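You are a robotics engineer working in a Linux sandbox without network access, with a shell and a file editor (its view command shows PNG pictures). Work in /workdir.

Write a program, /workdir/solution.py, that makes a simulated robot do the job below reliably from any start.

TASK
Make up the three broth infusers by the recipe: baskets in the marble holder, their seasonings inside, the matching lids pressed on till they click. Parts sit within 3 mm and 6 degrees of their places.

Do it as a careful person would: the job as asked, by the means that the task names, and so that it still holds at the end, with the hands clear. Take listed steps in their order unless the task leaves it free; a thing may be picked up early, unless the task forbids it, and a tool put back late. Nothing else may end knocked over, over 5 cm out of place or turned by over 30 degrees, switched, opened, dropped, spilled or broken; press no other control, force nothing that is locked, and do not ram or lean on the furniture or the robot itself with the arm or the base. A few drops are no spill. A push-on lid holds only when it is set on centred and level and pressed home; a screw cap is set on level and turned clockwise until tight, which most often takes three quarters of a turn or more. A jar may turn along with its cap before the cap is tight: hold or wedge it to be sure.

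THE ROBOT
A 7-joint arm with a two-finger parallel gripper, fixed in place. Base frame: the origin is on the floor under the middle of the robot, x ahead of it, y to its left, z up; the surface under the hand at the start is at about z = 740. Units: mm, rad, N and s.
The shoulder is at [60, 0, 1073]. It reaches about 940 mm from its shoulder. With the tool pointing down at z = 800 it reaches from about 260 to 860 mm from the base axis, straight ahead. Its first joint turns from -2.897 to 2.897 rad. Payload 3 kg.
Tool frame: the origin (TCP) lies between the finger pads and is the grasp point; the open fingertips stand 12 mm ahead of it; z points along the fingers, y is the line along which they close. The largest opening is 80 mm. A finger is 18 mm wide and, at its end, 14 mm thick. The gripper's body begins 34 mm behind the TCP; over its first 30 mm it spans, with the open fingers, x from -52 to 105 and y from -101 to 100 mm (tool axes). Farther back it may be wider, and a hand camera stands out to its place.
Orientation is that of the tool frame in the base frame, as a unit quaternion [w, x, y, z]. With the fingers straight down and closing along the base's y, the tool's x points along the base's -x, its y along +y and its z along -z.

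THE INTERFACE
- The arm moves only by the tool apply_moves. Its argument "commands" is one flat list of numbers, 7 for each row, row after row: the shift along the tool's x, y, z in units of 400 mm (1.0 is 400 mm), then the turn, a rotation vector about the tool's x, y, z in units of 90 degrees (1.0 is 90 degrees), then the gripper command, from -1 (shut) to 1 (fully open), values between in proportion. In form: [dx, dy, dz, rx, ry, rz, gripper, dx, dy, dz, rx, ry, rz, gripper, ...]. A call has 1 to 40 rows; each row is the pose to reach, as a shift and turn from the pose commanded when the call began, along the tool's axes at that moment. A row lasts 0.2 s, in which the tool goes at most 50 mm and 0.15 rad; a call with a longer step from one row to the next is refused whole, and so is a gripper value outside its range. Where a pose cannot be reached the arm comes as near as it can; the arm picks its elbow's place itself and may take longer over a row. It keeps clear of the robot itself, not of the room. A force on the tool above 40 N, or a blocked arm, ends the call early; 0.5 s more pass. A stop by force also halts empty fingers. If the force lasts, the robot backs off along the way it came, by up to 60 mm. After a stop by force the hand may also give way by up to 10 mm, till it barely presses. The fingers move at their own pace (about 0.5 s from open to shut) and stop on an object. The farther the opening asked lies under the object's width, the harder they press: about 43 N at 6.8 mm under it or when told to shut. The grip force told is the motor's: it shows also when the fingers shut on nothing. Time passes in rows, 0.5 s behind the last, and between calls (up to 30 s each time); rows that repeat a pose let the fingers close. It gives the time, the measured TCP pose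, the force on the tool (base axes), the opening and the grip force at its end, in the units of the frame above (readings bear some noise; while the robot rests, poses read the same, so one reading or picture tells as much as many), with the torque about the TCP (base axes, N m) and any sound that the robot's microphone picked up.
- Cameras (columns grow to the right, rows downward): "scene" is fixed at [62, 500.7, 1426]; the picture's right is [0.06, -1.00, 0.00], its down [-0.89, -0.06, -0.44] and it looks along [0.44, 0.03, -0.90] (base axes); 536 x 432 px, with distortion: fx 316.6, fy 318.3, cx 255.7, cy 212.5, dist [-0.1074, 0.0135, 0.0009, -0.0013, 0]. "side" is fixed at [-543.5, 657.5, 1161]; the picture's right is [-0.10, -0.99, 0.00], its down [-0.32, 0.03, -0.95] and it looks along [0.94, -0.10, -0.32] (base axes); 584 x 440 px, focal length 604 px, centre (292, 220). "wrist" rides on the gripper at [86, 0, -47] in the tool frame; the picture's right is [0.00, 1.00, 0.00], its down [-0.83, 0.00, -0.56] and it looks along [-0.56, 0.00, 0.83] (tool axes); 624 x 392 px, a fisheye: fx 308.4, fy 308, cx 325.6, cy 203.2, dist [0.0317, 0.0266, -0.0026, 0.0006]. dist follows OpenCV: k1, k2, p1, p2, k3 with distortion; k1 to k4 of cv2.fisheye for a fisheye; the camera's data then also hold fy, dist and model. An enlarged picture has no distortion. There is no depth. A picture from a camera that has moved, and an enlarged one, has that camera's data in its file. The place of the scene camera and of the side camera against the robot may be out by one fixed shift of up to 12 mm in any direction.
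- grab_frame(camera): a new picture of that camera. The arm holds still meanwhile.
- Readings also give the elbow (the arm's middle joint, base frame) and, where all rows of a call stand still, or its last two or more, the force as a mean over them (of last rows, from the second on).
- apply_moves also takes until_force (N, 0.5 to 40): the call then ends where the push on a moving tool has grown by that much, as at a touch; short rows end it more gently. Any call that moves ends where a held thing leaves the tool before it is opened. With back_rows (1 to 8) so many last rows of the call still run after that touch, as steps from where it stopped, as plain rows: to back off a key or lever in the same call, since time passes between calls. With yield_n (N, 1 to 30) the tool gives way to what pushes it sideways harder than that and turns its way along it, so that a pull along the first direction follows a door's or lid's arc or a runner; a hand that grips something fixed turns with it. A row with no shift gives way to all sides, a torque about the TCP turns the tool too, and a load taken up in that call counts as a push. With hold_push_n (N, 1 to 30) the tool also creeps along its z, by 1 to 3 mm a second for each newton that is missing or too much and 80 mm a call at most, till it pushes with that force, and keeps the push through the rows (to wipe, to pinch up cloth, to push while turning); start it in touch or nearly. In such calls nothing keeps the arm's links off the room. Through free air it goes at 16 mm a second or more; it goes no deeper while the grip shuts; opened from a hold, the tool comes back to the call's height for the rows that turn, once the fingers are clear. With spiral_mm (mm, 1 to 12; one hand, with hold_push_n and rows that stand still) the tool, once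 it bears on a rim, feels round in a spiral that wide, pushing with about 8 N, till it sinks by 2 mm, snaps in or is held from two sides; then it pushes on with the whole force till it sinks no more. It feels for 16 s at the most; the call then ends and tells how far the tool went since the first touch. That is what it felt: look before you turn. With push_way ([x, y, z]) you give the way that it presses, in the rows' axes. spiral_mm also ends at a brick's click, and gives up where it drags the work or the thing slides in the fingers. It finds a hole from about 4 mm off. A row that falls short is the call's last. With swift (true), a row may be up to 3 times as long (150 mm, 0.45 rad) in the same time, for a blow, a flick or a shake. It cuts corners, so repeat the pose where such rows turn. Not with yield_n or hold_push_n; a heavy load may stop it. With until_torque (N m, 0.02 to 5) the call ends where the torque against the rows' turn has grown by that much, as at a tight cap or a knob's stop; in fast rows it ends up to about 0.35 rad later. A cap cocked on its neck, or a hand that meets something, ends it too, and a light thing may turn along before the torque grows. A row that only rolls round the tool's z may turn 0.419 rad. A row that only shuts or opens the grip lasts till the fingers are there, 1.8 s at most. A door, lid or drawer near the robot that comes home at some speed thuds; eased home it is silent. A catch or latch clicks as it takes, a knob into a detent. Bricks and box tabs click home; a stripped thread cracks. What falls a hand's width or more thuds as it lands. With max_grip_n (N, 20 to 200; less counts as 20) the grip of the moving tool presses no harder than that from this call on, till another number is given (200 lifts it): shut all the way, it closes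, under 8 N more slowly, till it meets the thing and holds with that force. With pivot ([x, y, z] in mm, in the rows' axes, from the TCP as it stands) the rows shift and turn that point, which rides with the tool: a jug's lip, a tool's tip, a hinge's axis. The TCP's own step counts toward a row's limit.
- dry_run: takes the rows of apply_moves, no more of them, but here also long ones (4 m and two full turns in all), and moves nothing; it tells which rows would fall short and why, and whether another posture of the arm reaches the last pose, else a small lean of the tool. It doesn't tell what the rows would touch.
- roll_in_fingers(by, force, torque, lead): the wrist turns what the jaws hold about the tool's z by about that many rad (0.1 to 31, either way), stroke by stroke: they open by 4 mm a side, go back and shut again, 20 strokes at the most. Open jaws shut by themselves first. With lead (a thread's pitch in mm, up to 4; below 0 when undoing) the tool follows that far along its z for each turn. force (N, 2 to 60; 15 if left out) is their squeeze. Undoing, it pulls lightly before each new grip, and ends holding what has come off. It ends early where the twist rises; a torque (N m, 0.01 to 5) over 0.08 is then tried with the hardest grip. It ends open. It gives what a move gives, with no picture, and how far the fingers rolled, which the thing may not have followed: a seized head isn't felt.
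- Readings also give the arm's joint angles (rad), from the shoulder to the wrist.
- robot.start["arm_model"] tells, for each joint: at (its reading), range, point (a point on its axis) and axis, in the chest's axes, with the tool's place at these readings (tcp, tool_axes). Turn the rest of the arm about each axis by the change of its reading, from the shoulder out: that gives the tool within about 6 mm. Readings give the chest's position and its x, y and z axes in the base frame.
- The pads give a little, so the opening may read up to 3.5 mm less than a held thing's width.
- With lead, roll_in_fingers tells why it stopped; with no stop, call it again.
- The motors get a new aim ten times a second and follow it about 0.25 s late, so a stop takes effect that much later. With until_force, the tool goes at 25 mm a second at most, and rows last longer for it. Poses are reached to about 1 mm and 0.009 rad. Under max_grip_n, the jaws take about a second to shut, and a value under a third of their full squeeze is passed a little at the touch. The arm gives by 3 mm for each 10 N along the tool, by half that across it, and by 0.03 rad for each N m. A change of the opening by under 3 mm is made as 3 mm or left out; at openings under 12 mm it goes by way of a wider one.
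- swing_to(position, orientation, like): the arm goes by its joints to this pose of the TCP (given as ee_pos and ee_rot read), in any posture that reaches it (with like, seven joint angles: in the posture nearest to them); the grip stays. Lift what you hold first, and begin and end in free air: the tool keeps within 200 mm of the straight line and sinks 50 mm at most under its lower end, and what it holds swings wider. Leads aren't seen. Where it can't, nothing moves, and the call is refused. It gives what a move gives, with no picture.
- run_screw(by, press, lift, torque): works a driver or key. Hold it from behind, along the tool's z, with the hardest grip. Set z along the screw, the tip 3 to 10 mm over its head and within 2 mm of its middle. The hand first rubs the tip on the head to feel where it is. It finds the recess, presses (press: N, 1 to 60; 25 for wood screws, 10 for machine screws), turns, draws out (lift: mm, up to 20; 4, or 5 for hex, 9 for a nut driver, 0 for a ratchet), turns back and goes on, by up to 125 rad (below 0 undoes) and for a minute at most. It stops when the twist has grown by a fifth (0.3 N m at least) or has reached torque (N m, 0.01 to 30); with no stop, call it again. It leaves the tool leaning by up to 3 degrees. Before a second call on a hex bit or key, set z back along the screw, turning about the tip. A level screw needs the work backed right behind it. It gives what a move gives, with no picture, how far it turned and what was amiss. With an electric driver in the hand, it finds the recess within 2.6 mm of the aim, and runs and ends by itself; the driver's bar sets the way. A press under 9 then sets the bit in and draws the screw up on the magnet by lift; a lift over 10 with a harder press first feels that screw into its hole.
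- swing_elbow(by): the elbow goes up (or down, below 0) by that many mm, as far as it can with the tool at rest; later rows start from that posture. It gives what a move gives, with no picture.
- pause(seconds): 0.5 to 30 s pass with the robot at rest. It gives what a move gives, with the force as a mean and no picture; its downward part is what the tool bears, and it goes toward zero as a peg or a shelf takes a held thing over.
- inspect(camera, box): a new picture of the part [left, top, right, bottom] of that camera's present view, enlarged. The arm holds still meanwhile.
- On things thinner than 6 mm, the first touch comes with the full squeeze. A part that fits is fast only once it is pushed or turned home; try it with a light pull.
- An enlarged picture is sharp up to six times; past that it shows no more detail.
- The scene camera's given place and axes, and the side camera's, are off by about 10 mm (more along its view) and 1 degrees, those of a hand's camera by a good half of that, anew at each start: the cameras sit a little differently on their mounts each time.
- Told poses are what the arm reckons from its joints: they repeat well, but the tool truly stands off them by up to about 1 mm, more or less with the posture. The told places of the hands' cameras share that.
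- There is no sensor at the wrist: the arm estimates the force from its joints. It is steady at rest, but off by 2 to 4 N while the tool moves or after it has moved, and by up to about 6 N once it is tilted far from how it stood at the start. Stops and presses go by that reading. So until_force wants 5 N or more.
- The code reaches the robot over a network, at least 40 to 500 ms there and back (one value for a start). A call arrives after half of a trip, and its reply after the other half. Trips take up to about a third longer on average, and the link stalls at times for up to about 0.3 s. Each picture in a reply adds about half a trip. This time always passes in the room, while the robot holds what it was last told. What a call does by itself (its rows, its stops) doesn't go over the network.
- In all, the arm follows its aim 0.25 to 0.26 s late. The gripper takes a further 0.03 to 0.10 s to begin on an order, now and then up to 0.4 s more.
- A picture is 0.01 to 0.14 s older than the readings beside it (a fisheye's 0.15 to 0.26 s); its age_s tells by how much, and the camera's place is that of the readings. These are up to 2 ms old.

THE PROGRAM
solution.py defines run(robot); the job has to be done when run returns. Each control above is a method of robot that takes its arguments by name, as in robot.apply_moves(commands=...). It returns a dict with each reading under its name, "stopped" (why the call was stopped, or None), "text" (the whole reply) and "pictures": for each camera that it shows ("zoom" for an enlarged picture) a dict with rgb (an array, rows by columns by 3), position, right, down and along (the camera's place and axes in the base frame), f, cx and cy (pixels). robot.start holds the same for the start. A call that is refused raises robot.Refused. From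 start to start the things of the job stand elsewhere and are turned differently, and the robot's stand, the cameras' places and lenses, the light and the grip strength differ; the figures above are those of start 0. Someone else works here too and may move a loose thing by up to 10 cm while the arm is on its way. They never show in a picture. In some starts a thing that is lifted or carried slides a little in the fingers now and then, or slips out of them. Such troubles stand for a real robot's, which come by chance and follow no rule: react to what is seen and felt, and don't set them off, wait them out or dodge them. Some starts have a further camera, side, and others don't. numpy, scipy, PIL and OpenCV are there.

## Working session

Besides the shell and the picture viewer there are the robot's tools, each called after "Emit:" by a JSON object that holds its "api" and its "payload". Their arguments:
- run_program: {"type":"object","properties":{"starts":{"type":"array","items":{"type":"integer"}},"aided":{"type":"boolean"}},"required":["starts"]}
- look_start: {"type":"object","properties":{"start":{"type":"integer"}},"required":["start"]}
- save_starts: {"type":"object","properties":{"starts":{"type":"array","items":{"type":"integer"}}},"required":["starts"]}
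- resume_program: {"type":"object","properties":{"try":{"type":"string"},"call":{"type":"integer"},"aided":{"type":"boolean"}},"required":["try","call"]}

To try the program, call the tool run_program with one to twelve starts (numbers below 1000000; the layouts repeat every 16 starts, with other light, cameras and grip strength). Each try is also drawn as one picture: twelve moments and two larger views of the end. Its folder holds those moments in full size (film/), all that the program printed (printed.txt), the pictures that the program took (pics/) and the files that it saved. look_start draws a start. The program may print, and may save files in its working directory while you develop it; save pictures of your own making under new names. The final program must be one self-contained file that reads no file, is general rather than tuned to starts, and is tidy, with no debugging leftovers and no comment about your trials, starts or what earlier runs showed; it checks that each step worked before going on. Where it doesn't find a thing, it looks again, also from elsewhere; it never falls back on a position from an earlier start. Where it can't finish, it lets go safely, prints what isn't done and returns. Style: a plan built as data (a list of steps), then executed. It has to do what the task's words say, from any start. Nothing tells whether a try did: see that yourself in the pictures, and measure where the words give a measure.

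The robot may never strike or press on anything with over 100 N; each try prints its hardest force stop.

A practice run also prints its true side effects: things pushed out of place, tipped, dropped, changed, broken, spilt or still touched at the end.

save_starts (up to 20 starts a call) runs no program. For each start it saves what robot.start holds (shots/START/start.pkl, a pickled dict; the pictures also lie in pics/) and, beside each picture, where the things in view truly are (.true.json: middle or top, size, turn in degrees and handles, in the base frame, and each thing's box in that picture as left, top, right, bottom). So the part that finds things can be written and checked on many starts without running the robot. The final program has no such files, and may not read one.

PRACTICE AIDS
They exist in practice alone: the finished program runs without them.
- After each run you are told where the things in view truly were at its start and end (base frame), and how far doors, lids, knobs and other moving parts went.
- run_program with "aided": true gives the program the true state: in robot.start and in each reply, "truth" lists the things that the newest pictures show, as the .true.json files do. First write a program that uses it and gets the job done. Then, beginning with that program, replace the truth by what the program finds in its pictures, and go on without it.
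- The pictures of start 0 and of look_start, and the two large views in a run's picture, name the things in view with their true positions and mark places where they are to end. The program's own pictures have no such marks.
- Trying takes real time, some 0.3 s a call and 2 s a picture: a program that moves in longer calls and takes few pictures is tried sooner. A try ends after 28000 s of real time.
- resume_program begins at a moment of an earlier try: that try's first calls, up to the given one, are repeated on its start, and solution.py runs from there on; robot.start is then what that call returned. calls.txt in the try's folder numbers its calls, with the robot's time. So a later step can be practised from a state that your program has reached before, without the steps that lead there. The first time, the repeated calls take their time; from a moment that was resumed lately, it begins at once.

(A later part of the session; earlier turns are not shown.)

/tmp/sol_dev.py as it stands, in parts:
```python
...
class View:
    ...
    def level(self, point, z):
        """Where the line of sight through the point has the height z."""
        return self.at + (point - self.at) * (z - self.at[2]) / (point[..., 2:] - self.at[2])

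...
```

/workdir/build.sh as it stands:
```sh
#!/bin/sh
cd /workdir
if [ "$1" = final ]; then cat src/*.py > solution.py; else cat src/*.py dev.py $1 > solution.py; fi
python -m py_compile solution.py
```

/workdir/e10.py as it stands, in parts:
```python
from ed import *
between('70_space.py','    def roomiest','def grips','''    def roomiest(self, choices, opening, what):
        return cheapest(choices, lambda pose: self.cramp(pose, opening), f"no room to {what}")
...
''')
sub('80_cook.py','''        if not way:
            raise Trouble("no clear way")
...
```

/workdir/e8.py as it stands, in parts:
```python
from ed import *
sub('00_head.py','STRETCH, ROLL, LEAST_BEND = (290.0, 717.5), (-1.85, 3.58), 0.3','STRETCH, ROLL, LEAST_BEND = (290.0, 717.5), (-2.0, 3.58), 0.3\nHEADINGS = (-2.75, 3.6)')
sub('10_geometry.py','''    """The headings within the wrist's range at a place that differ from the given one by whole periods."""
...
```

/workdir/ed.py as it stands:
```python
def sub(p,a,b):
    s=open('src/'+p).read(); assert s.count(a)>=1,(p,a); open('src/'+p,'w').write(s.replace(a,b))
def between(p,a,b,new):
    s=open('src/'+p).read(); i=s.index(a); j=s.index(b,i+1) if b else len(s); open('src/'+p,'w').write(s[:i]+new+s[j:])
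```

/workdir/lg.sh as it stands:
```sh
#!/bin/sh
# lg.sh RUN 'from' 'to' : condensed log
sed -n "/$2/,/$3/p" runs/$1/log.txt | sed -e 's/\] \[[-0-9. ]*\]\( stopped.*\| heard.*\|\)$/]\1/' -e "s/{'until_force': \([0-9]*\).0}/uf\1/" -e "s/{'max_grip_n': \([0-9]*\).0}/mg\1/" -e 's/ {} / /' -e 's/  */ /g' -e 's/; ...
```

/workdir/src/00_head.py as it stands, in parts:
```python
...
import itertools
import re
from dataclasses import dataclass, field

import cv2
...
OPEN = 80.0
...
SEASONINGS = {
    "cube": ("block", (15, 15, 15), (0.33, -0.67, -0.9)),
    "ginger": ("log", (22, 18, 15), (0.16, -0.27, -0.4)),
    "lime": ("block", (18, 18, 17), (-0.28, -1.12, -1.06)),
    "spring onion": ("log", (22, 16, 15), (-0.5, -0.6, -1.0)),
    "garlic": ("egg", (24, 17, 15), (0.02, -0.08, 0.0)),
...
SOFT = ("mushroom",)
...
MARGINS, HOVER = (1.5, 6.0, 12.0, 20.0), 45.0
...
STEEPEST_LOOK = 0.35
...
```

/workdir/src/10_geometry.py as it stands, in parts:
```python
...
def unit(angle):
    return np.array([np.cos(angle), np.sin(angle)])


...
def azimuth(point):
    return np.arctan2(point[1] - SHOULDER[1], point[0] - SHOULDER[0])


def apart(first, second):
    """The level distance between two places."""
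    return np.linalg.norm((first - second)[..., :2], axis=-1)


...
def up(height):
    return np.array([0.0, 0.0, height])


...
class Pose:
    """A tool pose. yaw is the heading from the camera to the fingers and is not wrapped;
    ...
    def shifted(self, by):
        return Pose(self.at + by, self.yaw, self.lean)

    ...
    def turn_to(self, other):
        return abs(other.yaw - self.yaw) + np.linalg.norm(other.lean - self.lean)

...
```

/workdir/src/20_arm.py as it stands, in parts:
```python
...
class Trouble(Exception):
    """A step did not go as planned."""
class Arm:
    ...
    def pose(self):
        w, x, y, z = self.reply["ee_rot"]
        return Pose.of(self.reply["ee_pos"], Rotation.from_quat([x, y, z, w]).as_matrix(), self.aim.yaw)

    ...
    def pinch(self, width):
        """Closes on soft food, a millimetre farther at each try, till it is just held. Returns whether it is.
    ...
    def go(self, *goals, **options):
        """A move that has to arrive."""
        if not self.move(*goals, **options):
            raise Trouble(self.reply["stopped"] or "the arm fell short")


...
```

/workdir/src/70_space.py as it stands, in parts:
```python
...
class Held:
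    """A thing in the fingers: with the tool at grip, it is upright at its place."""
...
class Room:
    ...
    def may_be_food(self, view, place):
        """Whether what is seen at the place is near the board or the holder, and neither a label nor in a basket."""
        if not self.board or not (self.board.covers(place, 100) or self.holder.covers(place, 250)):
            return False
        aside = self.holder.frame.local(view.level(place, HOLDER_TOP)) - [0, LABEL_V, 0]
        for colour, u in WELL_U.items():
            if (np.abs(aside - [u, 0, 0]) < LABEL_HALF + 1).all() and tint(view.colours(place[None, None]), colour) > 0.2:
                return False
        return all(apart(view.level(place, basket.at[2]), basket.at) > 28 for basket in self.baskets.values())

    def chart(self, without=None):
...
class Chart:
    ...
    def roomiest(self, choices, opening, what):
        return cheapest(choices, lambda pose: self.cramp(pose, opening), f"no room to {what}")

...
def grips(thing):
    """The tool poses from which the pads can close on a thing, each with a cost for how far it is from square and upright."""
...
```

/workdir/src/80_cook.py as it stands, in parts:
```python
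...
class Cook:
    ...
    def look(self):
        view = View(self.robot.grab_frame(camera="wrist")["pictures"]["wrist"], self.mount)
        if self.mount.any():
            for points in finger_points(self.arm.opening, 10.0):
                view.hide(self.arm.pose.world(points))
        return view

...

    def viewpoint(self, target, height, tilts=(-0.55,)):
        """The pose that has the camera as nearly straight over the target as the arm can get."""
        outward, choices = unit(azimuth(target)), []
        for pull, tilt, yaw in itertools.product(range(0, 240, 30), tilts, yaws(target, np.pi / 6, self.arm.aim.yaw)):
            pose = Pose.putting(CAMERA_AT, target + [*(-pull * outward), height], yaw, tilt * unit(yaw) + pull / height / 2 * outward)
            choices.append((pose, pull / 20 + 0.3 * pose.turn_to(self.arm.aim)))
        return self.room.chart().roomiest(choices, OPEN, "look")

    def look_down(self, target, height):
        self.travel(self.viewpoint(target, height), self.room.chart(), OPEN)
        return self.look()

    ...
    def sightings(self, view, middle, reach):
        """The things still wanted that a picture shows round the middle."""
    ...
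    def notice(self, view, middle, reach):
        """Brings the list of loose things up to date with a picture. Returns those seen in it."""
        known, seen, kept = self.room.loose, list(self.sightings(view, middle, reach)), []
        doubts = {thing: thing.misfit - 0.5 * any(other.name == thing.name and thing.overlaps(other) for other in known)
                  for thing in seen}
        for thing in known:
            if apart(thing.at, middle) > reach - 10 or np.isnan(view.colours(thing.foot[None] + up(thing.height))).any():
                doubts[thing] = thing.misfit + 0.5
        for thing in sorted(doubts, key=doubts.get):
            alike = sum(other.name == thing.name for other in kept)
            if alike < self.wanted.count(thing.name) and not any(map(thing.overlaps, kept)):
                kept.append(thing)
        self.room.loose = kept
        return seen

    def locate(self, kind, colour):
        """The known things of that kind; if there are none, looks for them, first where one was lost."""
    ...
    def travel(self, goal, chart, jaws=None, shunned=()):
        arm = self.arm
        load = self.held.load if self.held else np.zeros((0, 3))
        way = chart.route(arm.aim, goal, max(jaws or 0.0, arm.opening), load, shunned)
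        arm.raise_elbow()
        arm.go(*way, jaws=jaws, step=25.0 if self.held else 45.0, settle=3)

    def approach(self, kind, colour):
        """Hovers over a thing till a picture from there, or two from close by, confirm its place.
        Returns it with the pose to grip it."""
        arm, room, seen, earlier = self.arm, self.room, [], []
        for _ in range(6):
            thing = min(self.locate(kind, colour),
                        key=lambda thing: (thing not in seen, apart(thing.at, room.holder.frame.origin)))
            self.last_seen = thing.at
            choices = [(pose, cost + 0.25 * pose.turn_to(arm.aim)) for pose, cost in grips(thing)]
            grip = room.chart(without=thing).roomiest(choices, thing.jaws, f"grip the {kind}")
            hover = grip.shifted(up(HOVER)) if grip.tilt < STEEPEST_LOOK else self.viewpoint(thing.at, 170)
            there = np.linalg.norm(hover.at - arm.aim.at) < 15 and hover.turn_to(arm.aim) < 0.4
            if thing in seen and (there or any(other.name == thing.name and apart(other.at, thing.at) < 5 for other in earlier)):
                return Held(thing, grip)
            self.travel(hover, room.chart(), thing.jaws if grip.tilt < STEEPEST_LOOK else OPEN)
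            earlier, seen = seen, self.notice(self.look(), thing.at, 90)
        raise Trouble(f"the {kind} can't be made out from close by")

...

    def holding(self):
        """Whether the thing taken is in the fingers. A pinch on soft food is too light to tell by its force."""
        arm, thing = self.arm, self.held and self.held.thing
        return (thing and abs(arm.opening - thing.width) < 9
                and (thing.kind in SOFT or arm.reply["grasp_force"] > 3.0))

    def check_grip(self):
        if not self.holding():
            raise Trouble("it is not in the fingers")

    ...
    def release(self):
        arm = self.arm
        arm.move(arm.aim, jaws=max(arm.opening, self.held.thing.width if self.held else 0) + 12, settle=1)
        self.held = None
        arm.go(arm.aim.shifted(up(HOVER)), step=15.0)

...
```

```bash
cd /workdir && cat dev.py | head -80; python3 - <<'E'
from ed import *
between('80_cook.py','    def approach(self','    def holding(self','''    def grip_for(self, thing):
        choices = [(pose, cost + 0.25 * pose.turn_to(self.arm.aim)) for pose, cost in grips(thing)]
        return self.room.chart(without=thing).roomiest(choices, thing.jaws, f"grip the {thing.kind}")

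    def close_look(self, thing, attempt):
        """A picture of a thing: first from over its grip, if the camera has it in view from there, then from other sides."""
        with suppress(Trouble):
            grip = not attempt and self.grip_for(thing)
            if grip and grip.tilt < STEEPEST_LOOK:
                self.travel(grip.shifted(up(HOVER)), self.room.chart(), thing.jaws)
                return self.look()
        return self.look_down(thing.at, 170 + 15 * attempt, turn=(0.0, 0.0, 1.0, 1.0, -3.0, -1.0)[attempt])

    def approach(self, kind, colour):
        """Goes to a thing of that kind, till it is seen from close by where it is expected. Returns it."""
        room = self.room
        for attempt in range(6):
            thing = min(self.locate(kind, colour), key=lambda thing: apart(thing.at, room.holder.frame.origin))
            self.last_seen = thing.at
            for found in self.notice(self.close_look(thing, attempt), thing.at, 90):
                if found.name == thing.name and apart(found.at, thing.at) < 12:
                    return found
        raise Trouble(f"the {kind} can't be made out from close by")

    def fetch(self, kind, colour):
        arm, thing = self.arm, self.approach(kind, colour)
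        held = Held(thing, self.grip_for(thing))
        self.travel(held.grip.shifted(up(HOVER)), self.room.chart(), thing.jaws)
        self.room.loose.remove(thing)
        limit = 200.0 if kind in SOFT else 20.0 if kind in SEASONINGS else 40.0
        arm.go(held.grip, step=5.0, settle=2, until_force=8.0, max_grip_n=limit)
        self.held = self.taken = held
        if kind not in SOFT:
            arm.go(arm.aim, jaws=0.0)
        elif not arm.pinch(thing.width):
            self.release()
        self.check_grip()
        arm.go(held.grip.shifted(up(HOVER)), step=12.0)

''')
sub('00_head.py','import re\n','import re\nfrom contextlib import suppress\n')
sub('80_cook.py','''    def viewpoint(self, target, height, tilts=(-0.55,)):
        """The pose that has the camera as nearly straight over the target as the arm can get."""
        outward, choices = unit(azimuth(target)), []''','''    def viewpoint(self, target, height, tilts=(-0.55,), turn=0.0):
        """The pose that has the camera as nearly straight over the target as the arm can get, turned about that far."""
        outward, choices = unit(azimuth(target)), []
        liked = Pose(target, self.arm.aim.yaw + turn, self.arm.aim.lean)''')
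sub('80_cook.py','pull / 20 + 0.3 * pose.turn_to(self.arm.aim)','pull / 20 + 0.3 * pose.turn_to(liked)')
sub('80_cook.py','''    def look_down(self, target, height):
        self.travel(self.viewpoint(target, height), self.room.chart(), OPEN)''','''    def look_down(self, target, height, turn=0.0):
        self.travel(self.viewpoint(target, height, turn=turn), self.room.chart(), OPEN)''')
sub('80_cook.py','''        known, seen, kept = self.room.loose, list(self.sightings(view, middle, reach)), []
''','''        known, kept = self.room.loose, []
        seen = [thing for thing in self.sightings(view, middle, reach) if apart(thing.at, middle) < 1.3 * reach]
''')
sub('80_cook.py','''        self.room.loose = kept
        return seen''','''        self.room.loose = kept
        return [thing for thing in seen if thing in kept]''')
sub('70_space.py','''        """Whether what is seen at the place is near the board or the holder, and neither a label nor in a basket."""''','''        """Whether what is seen at the place is near the board or the holder, and neither a label nor a seated basket."""''')
sub('70_space.py','''        return all(apart(view.level(place, basket.at[2]), basket.at) > 28 for basket in self.baskets.values())''','''        return all(apart(view.level(place, np.linspace(place[2], basket.at[2], 8)[:, None]), basket.at).min() > 31
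                   for basket in self.baskets.values())''')
E
./build.sh; ./lg.sh 022_start11 'green' 'Not done' 50; grep -n -B6 -A3 -i "left the\|not in the fingers" runs/054_start12/log.txt runs/054_start15/log.txt | cut -c1-220
```

```text
# ---------------------------------------------------------------- DEV ONLY
import pickle, time as _t, traceback
_send, _look, _run, _carry_out = Arm.send, Cook.look, run, Cook.carry_out
_log = open("log.txt", "w"); _n = [0]; _shots = []; _step = [""]
import builtins
def print(*a):
    builtins.print(*a, file=_log, flush=True)
    if not str(a[0]).startswith(" "): builtins.print(*a)
def _dsend(self, rows, **o):
    ok = _send(self, rows, **o); r = self.reply; _n[0] += 1
    extra = [l for l in r["text"].split("\n") if any(w in l.lower() for w in ("sound", "click", "reach", "stop", "heard", "short", "thud"))]
    print(" ", _n[0], f"t{r['time']:.0f}", len(rows), o, f"j{self.jaws:.0f}", np.round(r["ee_pos"], 1), "err", np.round(r["ee_pos"] - rows[-1].at, 1), f"y{self.aim.yaw - azimuth(self.aim.at):.2f} l{np.linalg.norm(self.aim.lean):.2f} o{r['opening']:.1f} g{r['grasp_force']:.0f}", np.round(r["wrist_force"]), np.round(r["joint angles"], 1), *extra)
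    return ok
def _dlook(self):
    v = _look(self); _n[0] += 1
    _shots.append(dict(n=_n[0], step=_step[0], pic=v.picture, mount=self.mount, white=self.white, pose=(self.arm.pose.at, self.arm.pose.yaw, self.arm.pose.lean), opening=self.arm.opening))
    print(" ", _n[0], "look", len(_shots) - 1)
    return v
def _dcarry(self, step):
    _step[0] = str(step); print("  ==", step, f"cpu {_t.process_time():.0f}")
    _state[0] = self
    return _carry_out(self, step)
_state = [None]
_elbow = Arm.raise_elbow
def _delbow(self):
    r0 = self.reply; _elbow(self); r = self.reply
    if r is not r0:
        _n[0] += 1; print(" ", _n[0], "elbow", f"t{r['time']:.0f}", np.round(r["ee_pos"] - np.array(r0["ee_pos"]), 1), np.round(r0["elbow"]), np.round(r["elbow"]), np.round(r["joint angles"], 1), r["stopped"])
Arm.raise_elbow = _delbow
_notice = Cook.notice
def _dnotice(self, view, middle, reach):
    before = list(self.room.loose); seen = _notice(self, view, middle, reach); now = self.room.loose
    f = lambda t: f"{t.colour}{t.kind}@{t.at[0]:.0f},{t.at[1]:.0f},{t.at[2]:.0f}/{t.misfit:.1f}"
    same = lambda t, l: any(o.name == t.name and apart(o.at, t.at) < 5 for o in l)
    _shots[-1]["notice"] = (middle, reach)
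    print("   notice +", *[f(t) for t in now if not same(t, before)], "| -", *[f(t) for t in before if not same(t, now)], "| =", *[f(t) for t in seen if t in now and same(t, before)], "| x", *[f(t) for t in seen if t not in now])
    return seen
Cook.notice = _dnotice
Arm.send, Cook.look, Cook.carry_out = _dsend, _dlook, _dcarry
def run(robot):
    try: _run(robot)
    finally:
        c = _state[0]; d = {}
        if c:
            f = lambda s: s and (s.frame.origin, s.frame.angle, s.u, s.v)
            d = dict(holder=f(c.room.holder), card=f(c.room.card), board=f(c.room.board), clutter=c.room.clutter.data)
        for e in _shots: e["pic"] = {**e["pic"], "rgb": cv2.imencode(".png", e["pic"]["rgb"])[1]}
        pickle.dump(dict(shots=_shots, **d), open("log.pkl", "wb"))
 == seat the basket of the green infuser cpu 21
 25 t70 17 j76 [431.4 391.5 835.4] err [ 0.9 2.4 -1.9] y2.99 l0.00 o76.0 g0 [3. 1. 0.]
 26 look 12
 27 t72 4 j76 [431.3 391.5 835.3] err [ 0.4 2.6 -2. ] y2.99 l0.00 o76.0 g0 [3. 1. 0.]
 28 t75 11 {'until_force': 8.0, 'max_grip_n': 40.0} j76 [432.1 391.1 790. ] err [ 1.2 2.2 -2.2] y2.99 l0.00 o76.0 g0 [2. 0. 1.]
 29 t78 1 j0 [432.1 391.1 790. ] err [ 1.2 2.2 -2.2] y2.99 l0.00 o57.4 g32 [2. 0. 1.]
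 30 t79 4 j0 [431.8 390.8 835.2] err [ 0.9 1.9 -2. ] y2.99 l0.00 o57.4 g32 [ 3. 1. -1.]
 31 t81 10 j0 [484.4 496. 836.1] err [-16.2 -29.4 -2.1] y2.94 l0.00 o0.0 g23 [2. 1. 1.] stopped in row 6: the held thing left the tool
Could not seat the basket of the green infuser: stopped in row 6: the held thing left the tool
 32 t83 2 j71 [484.4 495.9 836.1] err [ 0. -0.1 0. ] y2.94 l0.00 o70.9 g0 [2. 1. 1.]
 33 t85 3 j71 [484.1 495.5 880.7] err [-0.3 -0.4 -0.4] y2.94 l0.00 o70.9 g0 [2. 2. 0.]
 34 t86 1 j71 [484. 495.7 880.6] err [-0.1 0.2 -0.1] y2.94 l0.00 o70.9 g0 [2. 2. 0.]
 35 t89 10 j80 [437.3 516.9 881.2] err [0.3 0.3 0.4] y2.34 l0.35 o79.9 g0 [2. 0. 1.]
 36 look 13
 basket [92. 0. 35.] 0.0
 37 t92 7 j80 [ 436.4 489.2 1024.9] err [-0.2 -0.2 0.3] y2.37 l0.55 o79.9 g0 [3. 1. 2.]
 38 look 14
 39 t95 6 j80 [ 546.6 489. 1024.7] err [-0. -0.3 0.1] y2.49 l0.55 o79.9 g0 [2. 1. 1.]
 40 look 15
 41 t99 8 j80 [ 381.8 585.6 1024.4] err [ 0.2 1. -0.2] y2.21 l0.55 o79.9 g0 [1. 2. 0.]
 42 look 16
 43 t103 8 j80 [ 381.8 393.8 1024.3] err [ 0.2 -0.3 -0.3] y2.40 l0.55 o79.9 g0 [2. 2. 1.]
 44 look 17
 45 t107 6 j80 [ 267.7 464.7 1024.7] err [0.3 0.6 0.2] y2.13 l0.54 o79.9 g0 [ 3. 1. -1.]
 46 look 18
 47 t112 11 j80 [ 620.5 434.3 1026. ] err [-0.3 -0.6 1.5] y2.62 l0.55 o79.9 g0 [2. 0. 0.]
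 48 look 19
 49 t116 8 j80 [ 486.2 301.5 1024.1] err [ 0.1 0.5 -0.4] y2.66 l0.55 o79.9 g0 [2. 1. 0.]
 50 look 20
 51 t121 15 j80 [ 320.7 260.4 1024.7] err [ 0.5 -1. 0.2] y1.45 l0.55 o79.9 g0 [3. 2. 1.]
 52 look 21
 53 t126 11 j80 [ 666.2 281.2 1024.6] err [-0.4 -0.3 0.1] y1.80 l0.55 o79.9 g0 [ 3. 2. -1.]
 54 look 22
 55 t132 19 j80 [ 133.3 739.9 1026.7] err [-0.6 -0.5 2.2] y1.80 l0.55 o79.9 g0 [ 2. -0. 1.]
 56 look 23
 57 t136 8 j80 [ 7.1 557.2 1024.2] err [ 1.1 0.1 -0.3] y1.61 l0.55 o79.9 g0 [3. 0. 1.]
 58 look 24
 59 elbow t139 [0.1 0. 0. ] [ 55. 126. 1374.] [ 55. 126. 1374.] [ 1.2 0.2 0.6 2. -0.7 1.2 -1.1] None
 60 t141 9 j80 [ -13.3 802.3 1025.4] err [-1.5 -0.6 0.9] y2.14 l0.55 o79.9 g0 [1. 1. 1.]
 61 look 25
Could not seat the basket of the green infuser: the basket is not to be seen.
 62 t144 1 j80 [ -13.3 802.4 1025.5] err [0. 0.1 0.1] y2.14 l0.55 o79.9 g0 [1. 1. 2.]
 63 elbow t146 [0.1 0.1 0.3] [ 59. 286. 1231.] [ 44. 282. 1237.] [ 1.5 0.8 0.4 1.1 -0.9 1.1 -1.7] None
 64 t150 16 j80 [ 437.2 490.4 1026.3] err [0.6 0.9 1.7] y2.36 l0.55 o79.9 g0 [ 2. -1. -0.]
 65 look 26
 66 t153 6 j80 [ 546.6 490.4 1024.6] err [0. 0.9 0. ] y2.49 l0.55 o79.9 g0 [ 3. 1. -1.]
 67 look 27
 68 t157 8 j80 [ 381.2 584. 1024.5] err [-0.4 -0.7 -0.1] y2.21 l0.55 o79.9 g0 [2. 2. 1.]
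 69 look 28
 70 t162 8 j80 [ 381.6 394.2 1023.3] err [ 0. 0.1 -1.3] y2.39 l0.55 o79.9 g0 [2. 2. 0.]
runs/054_start12/log.txt-46-  == seat the basket of the red infuser cpu 19
runs/054_start12/log.txt-47-  42 t86 12 {} j76 [701.6 562.  837.8] err [ 0.2 -0.4  0.9] y3.34 l0.50 o75.7 g0 [-3. -0.  0.] [ 0.4  1.2  0.5  1.1 -0.5  0.5 -3.2]
runs/054_start12/log.txt-48-  43 look 15
runs/054_start12/log.txt-49-  44 t88 4 {} j76 [701.4 562.1 836.6] err [-0.1  0.3 -0.3] y3.34 l0.50 o75.7 g0 [-3. -0. -0.] [ 0.4  1.2  0.5  1.1 -0.5  0.5 -3.2]
runs/054_start12/log.txt-50-  45 t91 11 {'until_force': 8.0, 'max_grip_n': 40.0} j76 [701.3 562.  791.9] err [-0.2  0.2  0. ] y3.34 l0.50 o75.7 g0 [-2. -0.  0.] [ 0.4  1.3  0.4  1.  -0.5  0.5 -3.2]
runs/054_start12/log.txt-51-  46 t92 1 {} j0 [701.2 561.8 791.9] err [-0.1 -0.2  0. ] y3.34 l0.49 o56.5 g29 [-1. -0.  1.] [ 0.4  1.3  0.5  1.  -0.5  0.5 -3.2]
runs/054_start12/log.txt:52:  47 t94 4 {} j0 [701.9 561.5 834.6] err [ 0.4 -0.3 -2.3] y3.34 l0.50 o0.0 g22 [-1. -0.  0.] [ 0.4  1.2  0.5  1.1 -0.5  0.5 -3.2] stopped in row 4: the held thing left the tool; the commanded 
runs/054_start12/log.txt:53:Could not seat the basket of the red infuser: stopped in row 4: the held thing left the tool; the commanded pose is now the measured one.
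runs/054_start12/log.txt-54-  48 t96 2 {} j71 [701.8 561.6 834.8] err [-0.1  0.1  0.2] y3.34 l0.50 o70.8 g0 [-1. -0.  0.] [ 0.4  1.2  0.5  1.1 -0.5  0.5 -3.2]
runs/054_start12/log.txt-55-  49 t97 3 {} j71 [701.5 561.2 879.3] err [-0.3 -0.4 -0.5] y3.34 l0.50 o70.8 g0 [-1.  0. -0.] [ 0.4  1.1  0.5  1.1 -0.5  0.5 -3.1]
runs/054_start12/log.txt-56-  50 t98 1 {} j71 [701.7 561.3 879.6] err [0.2 0.1 0.3] y3.34 l0.50 o70.8 g0 [-1. -0.  0.] [ 0.4  1.1  0.5  1.1 -0.5  0.5 -3.1]
--
runs/054_start15/log.txt-63-  54 t122 9 {} j76 [715.6 -90.6 837.3] err [-0.1  0.3  0. ] y2.62 l0.00 o75.4 g0 [ 0. -2. -1.] [-0.4  0.7  0.2  1.8 -0.2  0.7 -2.5]
runs/054_start15/log.txt-64-  55 look 18
runs/054_start15/log.txt-65-  56 t125 4 {} j76 [716.5 -91.2 837.2] err [ 0.5 -0.2 -0. ] y2.62 l0.00 o75.4 g0 [ 0. -1. -0.] [-0.4  0.7  0.2  1.8 -0.2  0.7 -2.5]
runs/054_start15/log.txt-66-  57 t128 11 {'until_force': 8.0, 'max_grip_n': 40.0} j76 [715.9 -91.5 791.8] err [-0.1 -0.5 -0.5] y2.62 l0.00 o75.4 g0 [-1. -0. -0.] [-0.3  0.8  0.2  1.7 -0.2  0.7 -2.5]
runs/054_start15/log.txt-67-  58 t130 1 {} j0 [716.  -91.5 792. ] err [0.1 0.  0.2] y2.62 l0.00 o57.2 g35 [-1. -0. -1.] [-0.3  0.8  0.2  1.7 -0.2  0.7 -2.5]
runs/054_start15/log.txt-68-  59 t132 4 {} j0 [715.4 -91.3 837.2] err [-0.6 -0.3 -0. ] y2.62 l0.00 o57.2 g35 [ 0. -0. -0.] [-0.3  0.7  0.2  1.8 -0.2  0.7 -2.5]
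runs/054_start15/log.txt:69:  60 t136 25 {} j0 [588.2  93.9 837.9] err [-137.5 -108.6   -0.4] y2.31 l0.01 o0.0 g27 [ 0. -1.  0.] [-0.1  0.4  0.3  2.3 -0.2  0.5 -2.2] stopped in row 14: the held thing left the tool; the c
runs/054_start15/log.txt:70:Could not seat the basket of the yellow infuser: stopped in row 14: the held thing left the tool; the commanded pose is now the measured one.
runs/054_start15/log.txt-71-  61 t138 2 {} j71 [588.3  93.8 838. ] err [ 0.1 -0.1  0.1] y2.31 l0.01 o71.0 g0 [ 0. -1.  0.] [-0.1  0.4  0.3  2.3 -0.2  0.5 -2.2]
runs/054_start15/log.txt-72-  62 t139 3 {} j71 [588.3  93.8 883. ] err [0. 0. 0.] y2.31 l0.01 o71.0 g0 [ 0. -1.  0.] [-0.2  0.3  0.3  2.3 -0.2  0.6 -2.2]
runs/054_start15/log.txt-73-  63 t140 1 {} j71 [588.3  93.9 882.7] err [ 0.   0.1 -0.3] y2.31 l0.01 o71.0 g0 [ 0. -1.  0.] [-0.2  0.3  0.3  2.3 -0.2  0.6 -2.2]
```

```bash
cd /workdir && python3 - <<'E'
from ed import *
sub('80_cook.py','turn=(0.0, 0.0, 1.0, 1.0, -3.0, -1.0)[attempt])','turn=(-1) ** attempt * attempt / 2)')
E
./build.sh
```

```text
(no output)
```

Emit:
{"api": "run_program", "payload": {"starts": [6,9,10,11,20,27,28,31]}}

```text
start 6: the program ran to its end; ended at 109 s after 61 calls; force stops 0; side effects: none; picture: runs/056_start6/film.png
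truly, at the start (base frame, mm): yellow infuser basket middle [581.0, 429.0, 767.0], turned -56.0 degrees; bouillon cube middle [222.0, 834.0, 759.0], turned -64.0 degrees; ginger chunk middle [221.0, 749.0, 760.0], turned -51.0 degrees; lime chunk middle [220.0, 664.0, 761.0], turned -38.0 degrees; spring onion chunk middle [93.0, 709.0, 760.0], turned -25.0 degrees; red infuser basket middle [660.0, 528.0, 767.0], turned -35.0 degrees; bouillon cube middle [264.0, 791.0, 759.0], turned -62.0 degrees; small peeled clove middle [136.0, 751.0, 760.0], turned -49.0 degrees; lemongrass chunk middle [176.0, 623.0, 759.0], turned -36.0 degrees; red cherry pepper middle [263.0, 706.0, 760.0], turned -23.0 degrees; green infuser basket middle [383.0, 414.0, 767.0], turned -50.0 degrees; bouillon cube middle [306.0, 748.0, 759.0], turned -60.0 degrees; carrot chunk middle [178.0, 707.0, 759.0], turned -47.0 degrees; mushroom cap middle [135.0, 666.0, 760.0], turned -34.0 degrees; small shallot middle [179.0, 792.0, 760.0], turned -71.0 degrees; yellow infuser lid middle [768.0, 494.0, 755.0], turned -35.0 degrees
truly, at the end (base frame, mm): yellow infuser basket middle [581.0, 429.0, 767.0], turned -56.0 degrees; bouillon cube middle [222.0, 834.0, 759.0], turned -64.0 degrees; ginger chunk middle [221.0, 749.0, 760.0], turned -51.0 degrees; lime chunk middle [220.0, 664.0, 761.0], turned -38.0 degrees; spring onion chunk middle [93.0, 709.0, 760.0], turned -25.0 degrees; red infuser basket middle [699.0, 615.0, 767.0], turned -36.0 degrees; bouillon cube middle [264.0, 791.0, 759.0], turned -62.0 degrees; small peeled clove middle [136.0, 751.0, 760.0], turned -49.0 degrees; lemongrass chunk middle [176.0, 623.0, 759.0], turned -36.0 degrees; red cherry pepper middle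 [263.0, 706.0, 760.0], turned -23.0 degrees; green infuser basket middle [500.0, 526.0, 777.0], turned -64.0 degrees; bouillon cube middle [306.0, 748.0, 759.0], turned -60.0 degrees; carrot chunk middle [178.0, 707.0, 759.0], turned -47.0 degrees; mushroom cap middle [135.0, 666.0, 760.0], turned -34.0 degrees; small shallot middle [179.0, 792.0, 760.0], turned -71.0 degrees; yellow infuser lid middle [768.0, 494.0, 755.0], turned -35.0 degrees
Could not seat the basket of the red infuser: no room to grip the basket.
Could not seat the basket of the red infuser: no room to grip the basket.
Could not seat the basket of the red infuser: no room to grip the basket.
Could not seat the basket of the red infuser: no room to grip the basket.
Could not seat the basket of the red infuser: no room to grip the basket.
Not done: seat the basket of the red infuser.
Not done: seat the basket of the yellow infuser.
Not done: add the cube of the green infuser.
Not done: add the cube of the red infuser.
Not done: add the cube of the yellow infuser.
Not done: add the spring onion of the yellow infuser.
Not done: add the lime of the yellow infuser.
Not done: add the ginger of the yellow infuser.
Not done: add the chilli of the red infuser.
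Not done: add the lemongrass of the red infuser.
Not done: add the garlic of the red infuser.
Not done: add the shallot of the green infuser.
Not done: add the mushroom of the green infuser.
Not done: add the carrot of the green infuser.
Not done: press the lid of the green infuser.
Not done: press the lid of the red infuser.
Not done: press the lid of the yellow infuser.

start 9: the program ran to its end; ended at 574 s after 296 calls; force stops 0; side effects: none; picture: runs/056_start9/film.png
truly, at the start (base frame, mm): yellow infuser basket middle [580.0, 448.0, 767.0], turned -51.0 degrees; bouillon cube middle [204.0, 835.0, 759.0], turned -64.0 degrees; ginger chunk middle [203.0, 750.0, 760.0], turned -51.0 degrees; lime chunk middle [202.0, 665.0, 761.0], turned -38.0 degrees; spring onion chunk middle [75.0, 709.0, 760.0], turned -25.0 degrees; red infuser basket middle [623.0, 592.0, 767.0], turned -17.0 degrees; bouillon cube middle [246.0, 792.0, 759.0], turned -62.0 degrees; small peeled clove middle [118.0, 751.0, 760.0], turned -49.0 degrees; lemongrass chunk middle [159.0, 623.0, 759.0], turned -36.0 degrees; red cherry pepper middle [245.0, 707.0, 760.0], turned -23.0 degrees; green infuser basket middle [447.0, 313.0, 767.0], turned -10.0 degrees; bouillon cube middle [288.0, 749.0, 759.0], turned -60.0 degrees; carrot chunk middle [160.0, 708.0, 759.0], turned -47.0 degrees; mushroom cap middle [117.0, 666.0, 760.0], turned -34.0 degrees; small shallot middle [161.0, 793.0, 760.0], turned -71.0 degrees; yellow infuser lid middle [714.0, 466.0, 755.0], turned -74.0 degrees
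truly, at the end (base frame, mm): yellow infuser basket middle [370.0, 656.0, 777.0], turned -81.0 degrees; bouillon cube middle [381.0, 656.0, 761.0], turned -163.0 degrees; ginger chunk middle [373.0, 672.0, 763.0], turned 140.0 degrees; lime chunk middle [357.0, 660.0, 763.0], turned -136.0 degrees; spring onion chunk middle [364.0, 639.0, 764.0], turned -56.0 degrees; red infuser basket middle [436.0, 591.0, 777.0], turned 28.0 degrees; bouillon cube middle [448.0, 590.0, 761.0], turned -51.0 degrees; small peeled clove middle [441.0, 603.0, 764.0], turned -130.0 degrees; lemongrass chunk middle [424.0, 592.0, 761.0], turned 25.0 degrees; red cherry pepper middle [438.0, 574.0, 764.0], turned -40.0 degrees; green infuser basket middle [501.0, 527.0, 777.0], turned -10.0 degrees; bouillon cube middle [511.0, 526.0, 761.0], turned -77.0 degrees; carrot chunk middle [499.0, 541.0, 764.0], turned 16.0 degrees; mushroom cap middle [498.0, 510.0, 766.0], turned -6.0 degrees; small shallot middle [484.0, 522.0, 761.0], turned -50.0 degrees; yellow infuser lid middle [370.0, 656.0, 813.0], turned -74.0 degrees
Could not seat the basket of the red infuser: stopped in row 5: the held thing left the tool; the commanded pose is now the measured one.

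start 10: the program ran to its end; ended at 534 s after 283 calls; force stops 0; side effects: none; picture: runs/056_start10/film.png
truly, at the start (base frame, mm): yellow infuser basket middle [581.0, 457.0, 767.0], turned -50.0 degrees; bouillon cube middle [182.0, 838.0, 759.0], turned -59.0 degrees; ginger chunk middle [187.0, 753.0, 760.0], turned -46.0 degrees; lime chunk middle [192.0, 668.0, 761.0], turned -33.0 degrees; spring onion chunk middle [63.0, 702.0, 760.0], turned -20.0 degrees; red infuser basket middle [668.0, 590.0, 767.0], turned -25.0 degrees; bouillon cube middle [227.0, 798.0, 759.0], turned -57.0 degrees; small peeled clove middle [102.0, 747.0, 760.0], turned -44.0 degrees; lemongrass chunk middle [153.0, 623.0, 759.0], turned -31.0 degrees; red cherry pepper middle [232.0, 713.0, 760.0], turned -18.0 degrees; green infuser basket middle [406.0, 433.0, 767.0], turned -16.0 degrees; bouillon cube middle [272.0, 758.0, 759.0], turned -55.0 degrees; carrot chunk middle [147.0, 708.0, 759.0], turned -42.0 degrees; mushroom cap middle [108.0, 663.0, 760.0], turned -29.0 degrees; small shallot middle [142.0, 793.0, 760.0], turned -66.0 degrees; yellow infuser lid middle [712.0, 432.0, 755.0], turned -57.0 degrees
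truly, at the end (base frame, mm): yellow infuser basket middle [371.0, 656.0, 777.0], turned -51.0 degrees; bouillon cube middle [384.0, 663.0, 761.0], turned -104.0 degrees; ginger chunk middle [365.0, 672.0, 765.0], turned -157.0 degrees; lime chunk middle [359.0, 658.0, 763.0], turned -36.0 degrees; spring onion chunk middle [366.0, 639.0, 764.0], turned -14.0 degrees; red infuser basket middle [436.0, 592.0, 777.0], turned -24.0 degrees; bouillon cube middle [450.0, 592.0, 761.0], turned -53.0 degrees; small peeled clove middle [441.0, 606.0, 765.0], turned -127.0 degrees; lemongrass chunk middle [426.0, 594.0, 761.0], turned 43.0 degrees; red cherry pepper middle [438.0, 579.0, 763.0], turned 45.0 degrees; green infuser basket middle [501.0, 527.0, 777.0], turned -13.0 degrees; bouillon cube middle [514.0, 525.0, 761.0], turned -59.0 degrees; carrot chunk middle [507.0, 540.0, 764.0], turned -58.0 degrees; mushroom cap middle [486.0, 536.0, 764.0], turned 59.0 degrees; small shallot middle [498.0, 515.0, 762.0], turned -135.0 degrees; yellow infuser lid middle [371.0, 656.0, 813.0], turned -57.0 degrees

start 11: the program ran to its end; ended at 615 s after 281 calls; force stops 0; side effects: none; picture: runs/056_start11/film.png
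truly, at the start (base frame, mm): yellow infuser basket middle [575.0, 439.0, 767.0], turned -27.0 degrees; bouillon cube middle [130.0, 827.0, 759.0], turned -46.0 degrees; ginger chunk middle [155.0, 746.0, 760.0], turned -33.0 degrees; lime chunk middle [180.0, 665.0, 761.0], turned -20.0 degrees; spring onion chunk middle [45.0, 668.0, 760.0], turned -7.0 degrees; red infuser basket middle [673.0, 613.0, 767.0], turned -27.0 degrees; bouillon cube middle [183.0, 799.0, 759.0], turned -44.0 degrees; small peeled clove middle [74.0, 721.0, 760.0], turned -31.0 degrees; lemongrass chunk middle [151.0, 612.0, 759.0], turned -18.0 degrees; red cherry pepper middle [208.0, 718.0, 760.0], turned -5.0 degrees; green infuser basket middle [430.0, 389.0, 767.0], turned -28.0 degrees; bouillon cube middle [236.0, 770.0, 759.0], turned -42.0 degrees; carrot chunk middle [127.0, 693.0, 759.0], turned -29.0 degrees; mushroom cap middle [98.0, 640.0, 760.0], turned -16.0 degrees; small shallot middle [102.0, 774.0, 760.0], turned -53.0 degrees; yellow infuser lid middle [749.0, 475.0, 755.0], turned -29.0 degrees
truly, at the end (base frame, mm): yellow infuser basket middle [370.0, 657.0, 777.0], turned -12.0 degrees; bouillon cube middle [381.0, 656.0, 761.0], turned -62.0 degrees; ginger chunk middle [367.0, 672.0, 765.0], turned -156.0 degrees; lime chunk middle [358.0, 658.0, 763.0], turned -36.0 degrees; spring onion chunk middle [365.0, 639.0, 764.0], turned -41.0 degrees; red infuser basket middle [436.0, 592.0, 777.0], turned -131.0 degrees; bouillon cube middle [451.0, 588.0, 761.0], turned -42.0 degrees; small peeled clove middle [430.0, 593.0, 774.0], turned 161.0 degrees; lemongrass chunk middle [441.0, 604.0, 765.0], turned -128.0 degrees; red cherry pepper middle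 [420.0, 585.0, 762.0], turned 161.0 degrees; green infuser basket middle [501.0, 527.0, 777.0], turned -28.0 degrees; bouillon cube middle [513.0, 524.0, 761.0], turned -38.0 degrees; carrot chunk middle [499.0, 542.0, 764.0], turned 27.0 degrees; mushroom cap middle [487.0, 524.0, 762.0], turned -21.0 degrees; small shallot middle [504.0, 508.0, 762.0], turned 1.0 degrees; yellow infuser lid middle [370.0, 657.0, 813.0], turned -29.0 degrees

start 20: the program ran to its end; ended at 520 s after 282 calls; force stops 0; side effects: none; picture: runs/056_start20/film.png
truly, at the start (base frame, mm): yellow infuser basket middle [586.0, 431.0, 767.0], turned -38.0 degrees; bouillon cube middle [240.0, 855.0, 759.0], turned -73.0 degrees; ginger chunk middle [225.0, 772.0, 760.0], turned -60.0 degrees; lime chunk middle [211.0, 688.0, 761.0], turned -47.0 degrees; spring onion chunk middle [93.0, 752.0, 760.0], turned -34.0 degrees; red infuser basket middle [638.0, 498.0, 767.0], turned -32.0 degrees; bouillon cube middle [275.0, 806.0, 759.0], turned -71.0 degrees; small peeled clove middle [142.0, 786.0, 760.0], turned -58.0 degrees; lemongrass chunk middle [162.0, 654.0, 759.0], turned -45.0 degrees; red cherry pepper middle [260.0, 723.0, 760.0], turned -32.0 degrees; green infuser basket middle [448.0, 330.0, 767.0], turned -23.0 degrees; bouillon cube middle [309.0, 757.0, 759.0], turned -69.0 degrees; carrot chunk middle [176.0, 737.0, 759.0], turned -56.0 degrees; mushroom cap middle [127.0, 703.0, 760.0], turned -43.0 degrees; small shallot middle [191.0, 821.0, 760.0], turned -80.0 degrees; yellow infuser lid middle [764.0, 447.0, 755.0], turned -31.0 degrees
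truly, at the end (base frame, mm): yellow infuser basket middle [370.0, 657.0, 777.0], turned -39.0 degrees; bouillon cube middle [382.0, 656.0, 761.0], turned -155.0 degrees; ginger chunk middle [375.0, 668.0, 774.0], turned -152.0 degrees; lime chunk middle [365.0, 670.0, 759.0], turned 28.0 degrees; spring onion chunk middle [361.0, 642.0, 764.0], turned -74.0 degrees; red infuser basket middle [436.0, 592.0, 777.0], turned -32.0 degrees; bouillon cube middle [449.0, 589.0, 761.0], turned -50.0 degrees; small peeled clove middle [431.0, 590.0, 773.0], turned -68.0 degrees; lemongrass chunk middle [441.0, 604.0, 766.0], turned -148.0 degrees; red cherry pepper middle [419.0, 585.0, 762.0], turned 135.0 degrees; green infuser basket middle [501.0, 527.0, 777.0], turned -22.0 degrees; bouillon cube middle [511.0, 527.0, 761.0], turned -151.0 degrees; carrot chunk middle [496.0, 542.0, 764.0], turned -151.0 degrees; mushroom cap middle [501.0, 511.0, 764.0], turned 120.0 degrees; small shallot middle [484.0, 527.0, 762.0], turned -62.0 degrees; yellow infuser lid middle [370.0, 657.0, 813.0], turned -31.0 degrees

start 27: the program ran to its end; ended at 671 s after 295 calls; force stops 0; side effects: none; picture: runs/056_start27/film.png
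truly, at the start (base frame, mm): yellow infuser basket middle [575.0, 439.0, 767.0], turned -27.0 degrees; bouillon cube middle [130.0, 827.0, 759.0], turned -46.0 degrees; ginger chunk middle [155.0, 746.0, 760.0], turned -33.0 degrees; lime chunk middle [180.0, 665.0, 761.0], turned -20.0 degrees; spring onion chunk middle [45.0, 668.0, 760.0], turned -7.0 degrees; red infuser basket middle [673.0, 613.0, 767.0], turned -27.0 degrees; bouillon cube middle [183.0, 799.0, 759.0], turned -44.0 degrees; small peeled clove middle [74.0, 721.0, 760.0], turned -31.0 degrees; lemongrass chunk middle [151.0, 612.0, 759.0], turned -18.0 degrees; red cherry pepper middle [208.0, 718.0, 760.0], turned -5.0 degrees; green infuser basket middle [430.0, 389.0, 767.0], turned -28.0 degrees; bouillon cube middle [236.0, 770.0, 759.0], turned -42.0 degrees; carrot chunk middle [127.0, 693.0, 759.0], turned -29.0 degrees; mushroom cap middle [98.0, 640.0, 760.0], turned -16.0 degrees; small shallot middle [102.0, 774.0, 760.0], turned -53.0 degrees; yellow infuser lid middle [749.0, 475.0, 755.0], turned -29.0 degrees
truly, at the end (base frame, mm): yellow infuser basket middle [370.0, 656.0, 777.0], turned -13.0 degrees; bouillon cube middle [384.0, 656.0, 761.0], turned -110.0 degrees; ginger chunk middle [368.0, 658.0, 770.0], turned -135.0 degrees; lime chunk middle [367.0, 670.0, 759.0], turned 6.0 degrees; spring onion chunk middle [362.0, 639.0, 764.0], turned -30.0 degrees; red infuser basket middle [436.0, 592.0, 777.0], turned -132.0 degrees; bouillon cube middle [446.0, 592.0, 761.0], turned -47.0 degrees; small peeled clove middle [441.0, 575.0, 761.0], turned -180.0 degrees; lemongrass chunk middle [431.0, 609.0, 765.0], turned 73.0 degrees; red cherry pepper middle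 [421.0, 584.0, 762.0], turned 168.0 degrees; green infuser basket middle [500.0, 526.0, 777.0], turned -28.0 degrees; bouillon cube middle [513.0, 528.0, 761.0], turned -41.0 degrees; carrot chunk middle [500.0, 540.0, 764.0], turned -144.0 degrees; mushroom cap middle [483.0, 528.0, 764.0], turned 52.0 degrees; small shallot middle [499.0, 515.0, 763.0], turned -126.0 degrees; yellow infuser lid middle [370.0, 656.0, 813.0], turned -29.0 degrees
Could not press the lid of the red infuser: stopped in row 1: the held thing left the tool; the commanded pose is now the measured one.

start 28: the program ran to its end; ended at 514 s after 278 calls; force stops 0; side effects: none; picture: runs/056_start28/film.png
truly, at the start (base frame, mm): yellow infuser basket middle [566.0, 451.0, 767.0], turned -43.0 degrees; bouillon cube middle [163.0, 839.0, 759.0], turned -59.0 degrees; ginger chunk middle [170.0, 755.0, 760.0], turned -46.0 degrees; lime chunk middle [176.0, 670.0, 761.0], turned -33.0 degrees; spring onion chunk middle [46.0, 703.0, 760.0], turned -20.0 degrees; red infuser basket middle [703.0, 563.0, 767.0], turned -51.0 degrees; bouillon cube middle [209.0, 800.0, 759.0], turned -57.0 degrees; small peeled clove middle [85.0, 748.0, 760.0], turned -44.0 degrees; lemongrass chunk middle [137.0, 624.0, 759.0], turned -31.0 degrees; red cherry pepper middle [215.0, 715.0, 760.0], turned -18.0 degrees; green infuser basket middle [458.0, 362.0, 767.0], turned -62.0 degrees; bouillon cube middle [254.0, 761.0, 759.0], turned -55.0 degrees; carrot chunk middle [130.0, 709.0, 759.0], turned -42.0 degrees; mushroom cap middle [91.0, 663.0, 760.0], turned -29.0 degrees; small shallot middle [124.0, 793.0, 760.0], turned -66.0 degrees; yellow infuser lid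 middle [763.0, 468.0, 755.0], turned -12.0 degrees
truly, at the end (base frame, mm): yellow infuser basket middle [370.0, 656.0, 777.0], turned -43.0 degrees; bouillon cube middle [382.0, 654.0, 761.0], turned -136.0 degrees; ginger chunk middle [367.0, 671.0, 776.0], turned 39.0 degrees; lime chunk middle [369.0, 669.0, 759.0], turned 40.0 degrees; spring onion chunk middle [366.0, 638.0, 764.0], turned -10.0 degrees; red infuser basket middle [435.0, 591.0, 777.0], turned -79.0 degrees; bouillon cube middle [449.0, 588.0, 761.0], turned -50.0 degrees; small peeled clove middle [441.0, 600.0, 762.0], turned 51.0 degrees; lemongrass chunk middle [421.0, 600.0, 762.0], turned 58.0 degrees; red cherry pepper middle [438.0, 575.0, 763.0], turned 8.0 degrees; green infuser basket middle [501.0, 526.0, 777.0], turned -64.0 degrees; bouillon cube middle [513.0, 528.0, 761.0], turned -51.0 degrees; carrot chunk middle [499.0, 541.0, 764.0], turned 32.0 degrees; mushroom cap middle [486.0, 523.0, 762.0], turned -33.0 degrees; small shallot middle [501.0, 511.0, 762.0], turned -145.0 degrees; yellow infuser lid middle [370.0, 656.0, 813.0], turned -12.0 degrees

start 31: the program ran to its end; ended at 519 s after 285 calls; force stops 0; side effects: none; picture: runs/056_start31/film.png
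truly, at the start (base frame, mm): yellow infuser basket middle [716.0, -91.0, 767.0], turned -78.0 degrees; bouillon cube middle [785.0, 450.0, 759.0], turned -103.0 degrees; ginger chunk middle [730.0, 385.0, 760.0], turned -90.0 degrees; lime chunk middle [675.0, 320.0, 761.0], turned -77.0 degrees; spring onion chunk middle [605.0, 435.0, 760.0], turned -64.0 degrees; red infuser basket middle [864.0, -63.0, 767.0], turned -117.0 degrees; bouillon cube middle [790.0, 390.0, 759.0], turned -101.0 degrees; small peeled clove middle [665.0, 440.0, 760.0], turned -88.0 degrees; lemongrass chunk middle [615.0, 315.0, 759.0], turned -75.0 degrees; red cherry pepper middle [735.0, 325.0, 760.0], turned -62.0 degrees; green infuser basket middle [556.0, -85.0, 767.0], turned -96.0 degrees; bouillon cube middle [795.0, 330.0, 759.0], turned -99.0 degrees; carrot chunk middle [670.0, 380.0, 759.0], turned -86.0 degrees; mushroom cap middle [610.0, 375.0, 760.0], turned -73.0 degrees; small shallot middle [725.0, 445.0, 760.0], turned -110.0 degrees; yellow infuser lid middle [843.0, -211.0, 755.0], turned -67.0 degrees
truly, at the end (base frame, mm): yellow infuser basket middle [725.0, 202.0, 777.0], turned -76.0 degrees; bouillon cube middle [736.0, 192.0, 761.0], turned -157.0 degrees; ginger chunk middle [716.0, 209.0, 765.0], turned -100.0 degrees; lime chunk middle [735.0, 211.0, 759.0], turned -79.0 degrees; spring onion chunk middle [709.0, 195.0, 764.0], turned -51.0 degrees; red infuser basket middle [726.0, 110.0, 777.0], turned -102.0 degrees; bouillon cube middle [735.0, 103.0, 761.0], turned -95.0 degrees; small peeled clove middle [741.0, 119.0, 765.0], turned -132.0 degrees; lemongrass chunk middle [721.0, 125.0, 762.0], turned 24.0 degrees; red cherry pepper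 middle [717.0, 100.0, 764.0], turned -30.0 degrees; green infuser basket middle [726.0, 19.0, 777.0], turned -97.0 degrees; bouillon cube middle [731.0, 15.0, 761.0], turned -99.0 degrees; carrot chunk middle [733.0, 32.0, 764.0], turned -28.0 degrees; mushroom cap middle [713.0, 8.0, 765.0], turned -23.0 degrees; small shallot middle [712.0, 29.0, 762.0], turned -159.0 degrees; yellow infuser lid middle [725.0, 202.0, 813.0], turned -67.0 degrees
```

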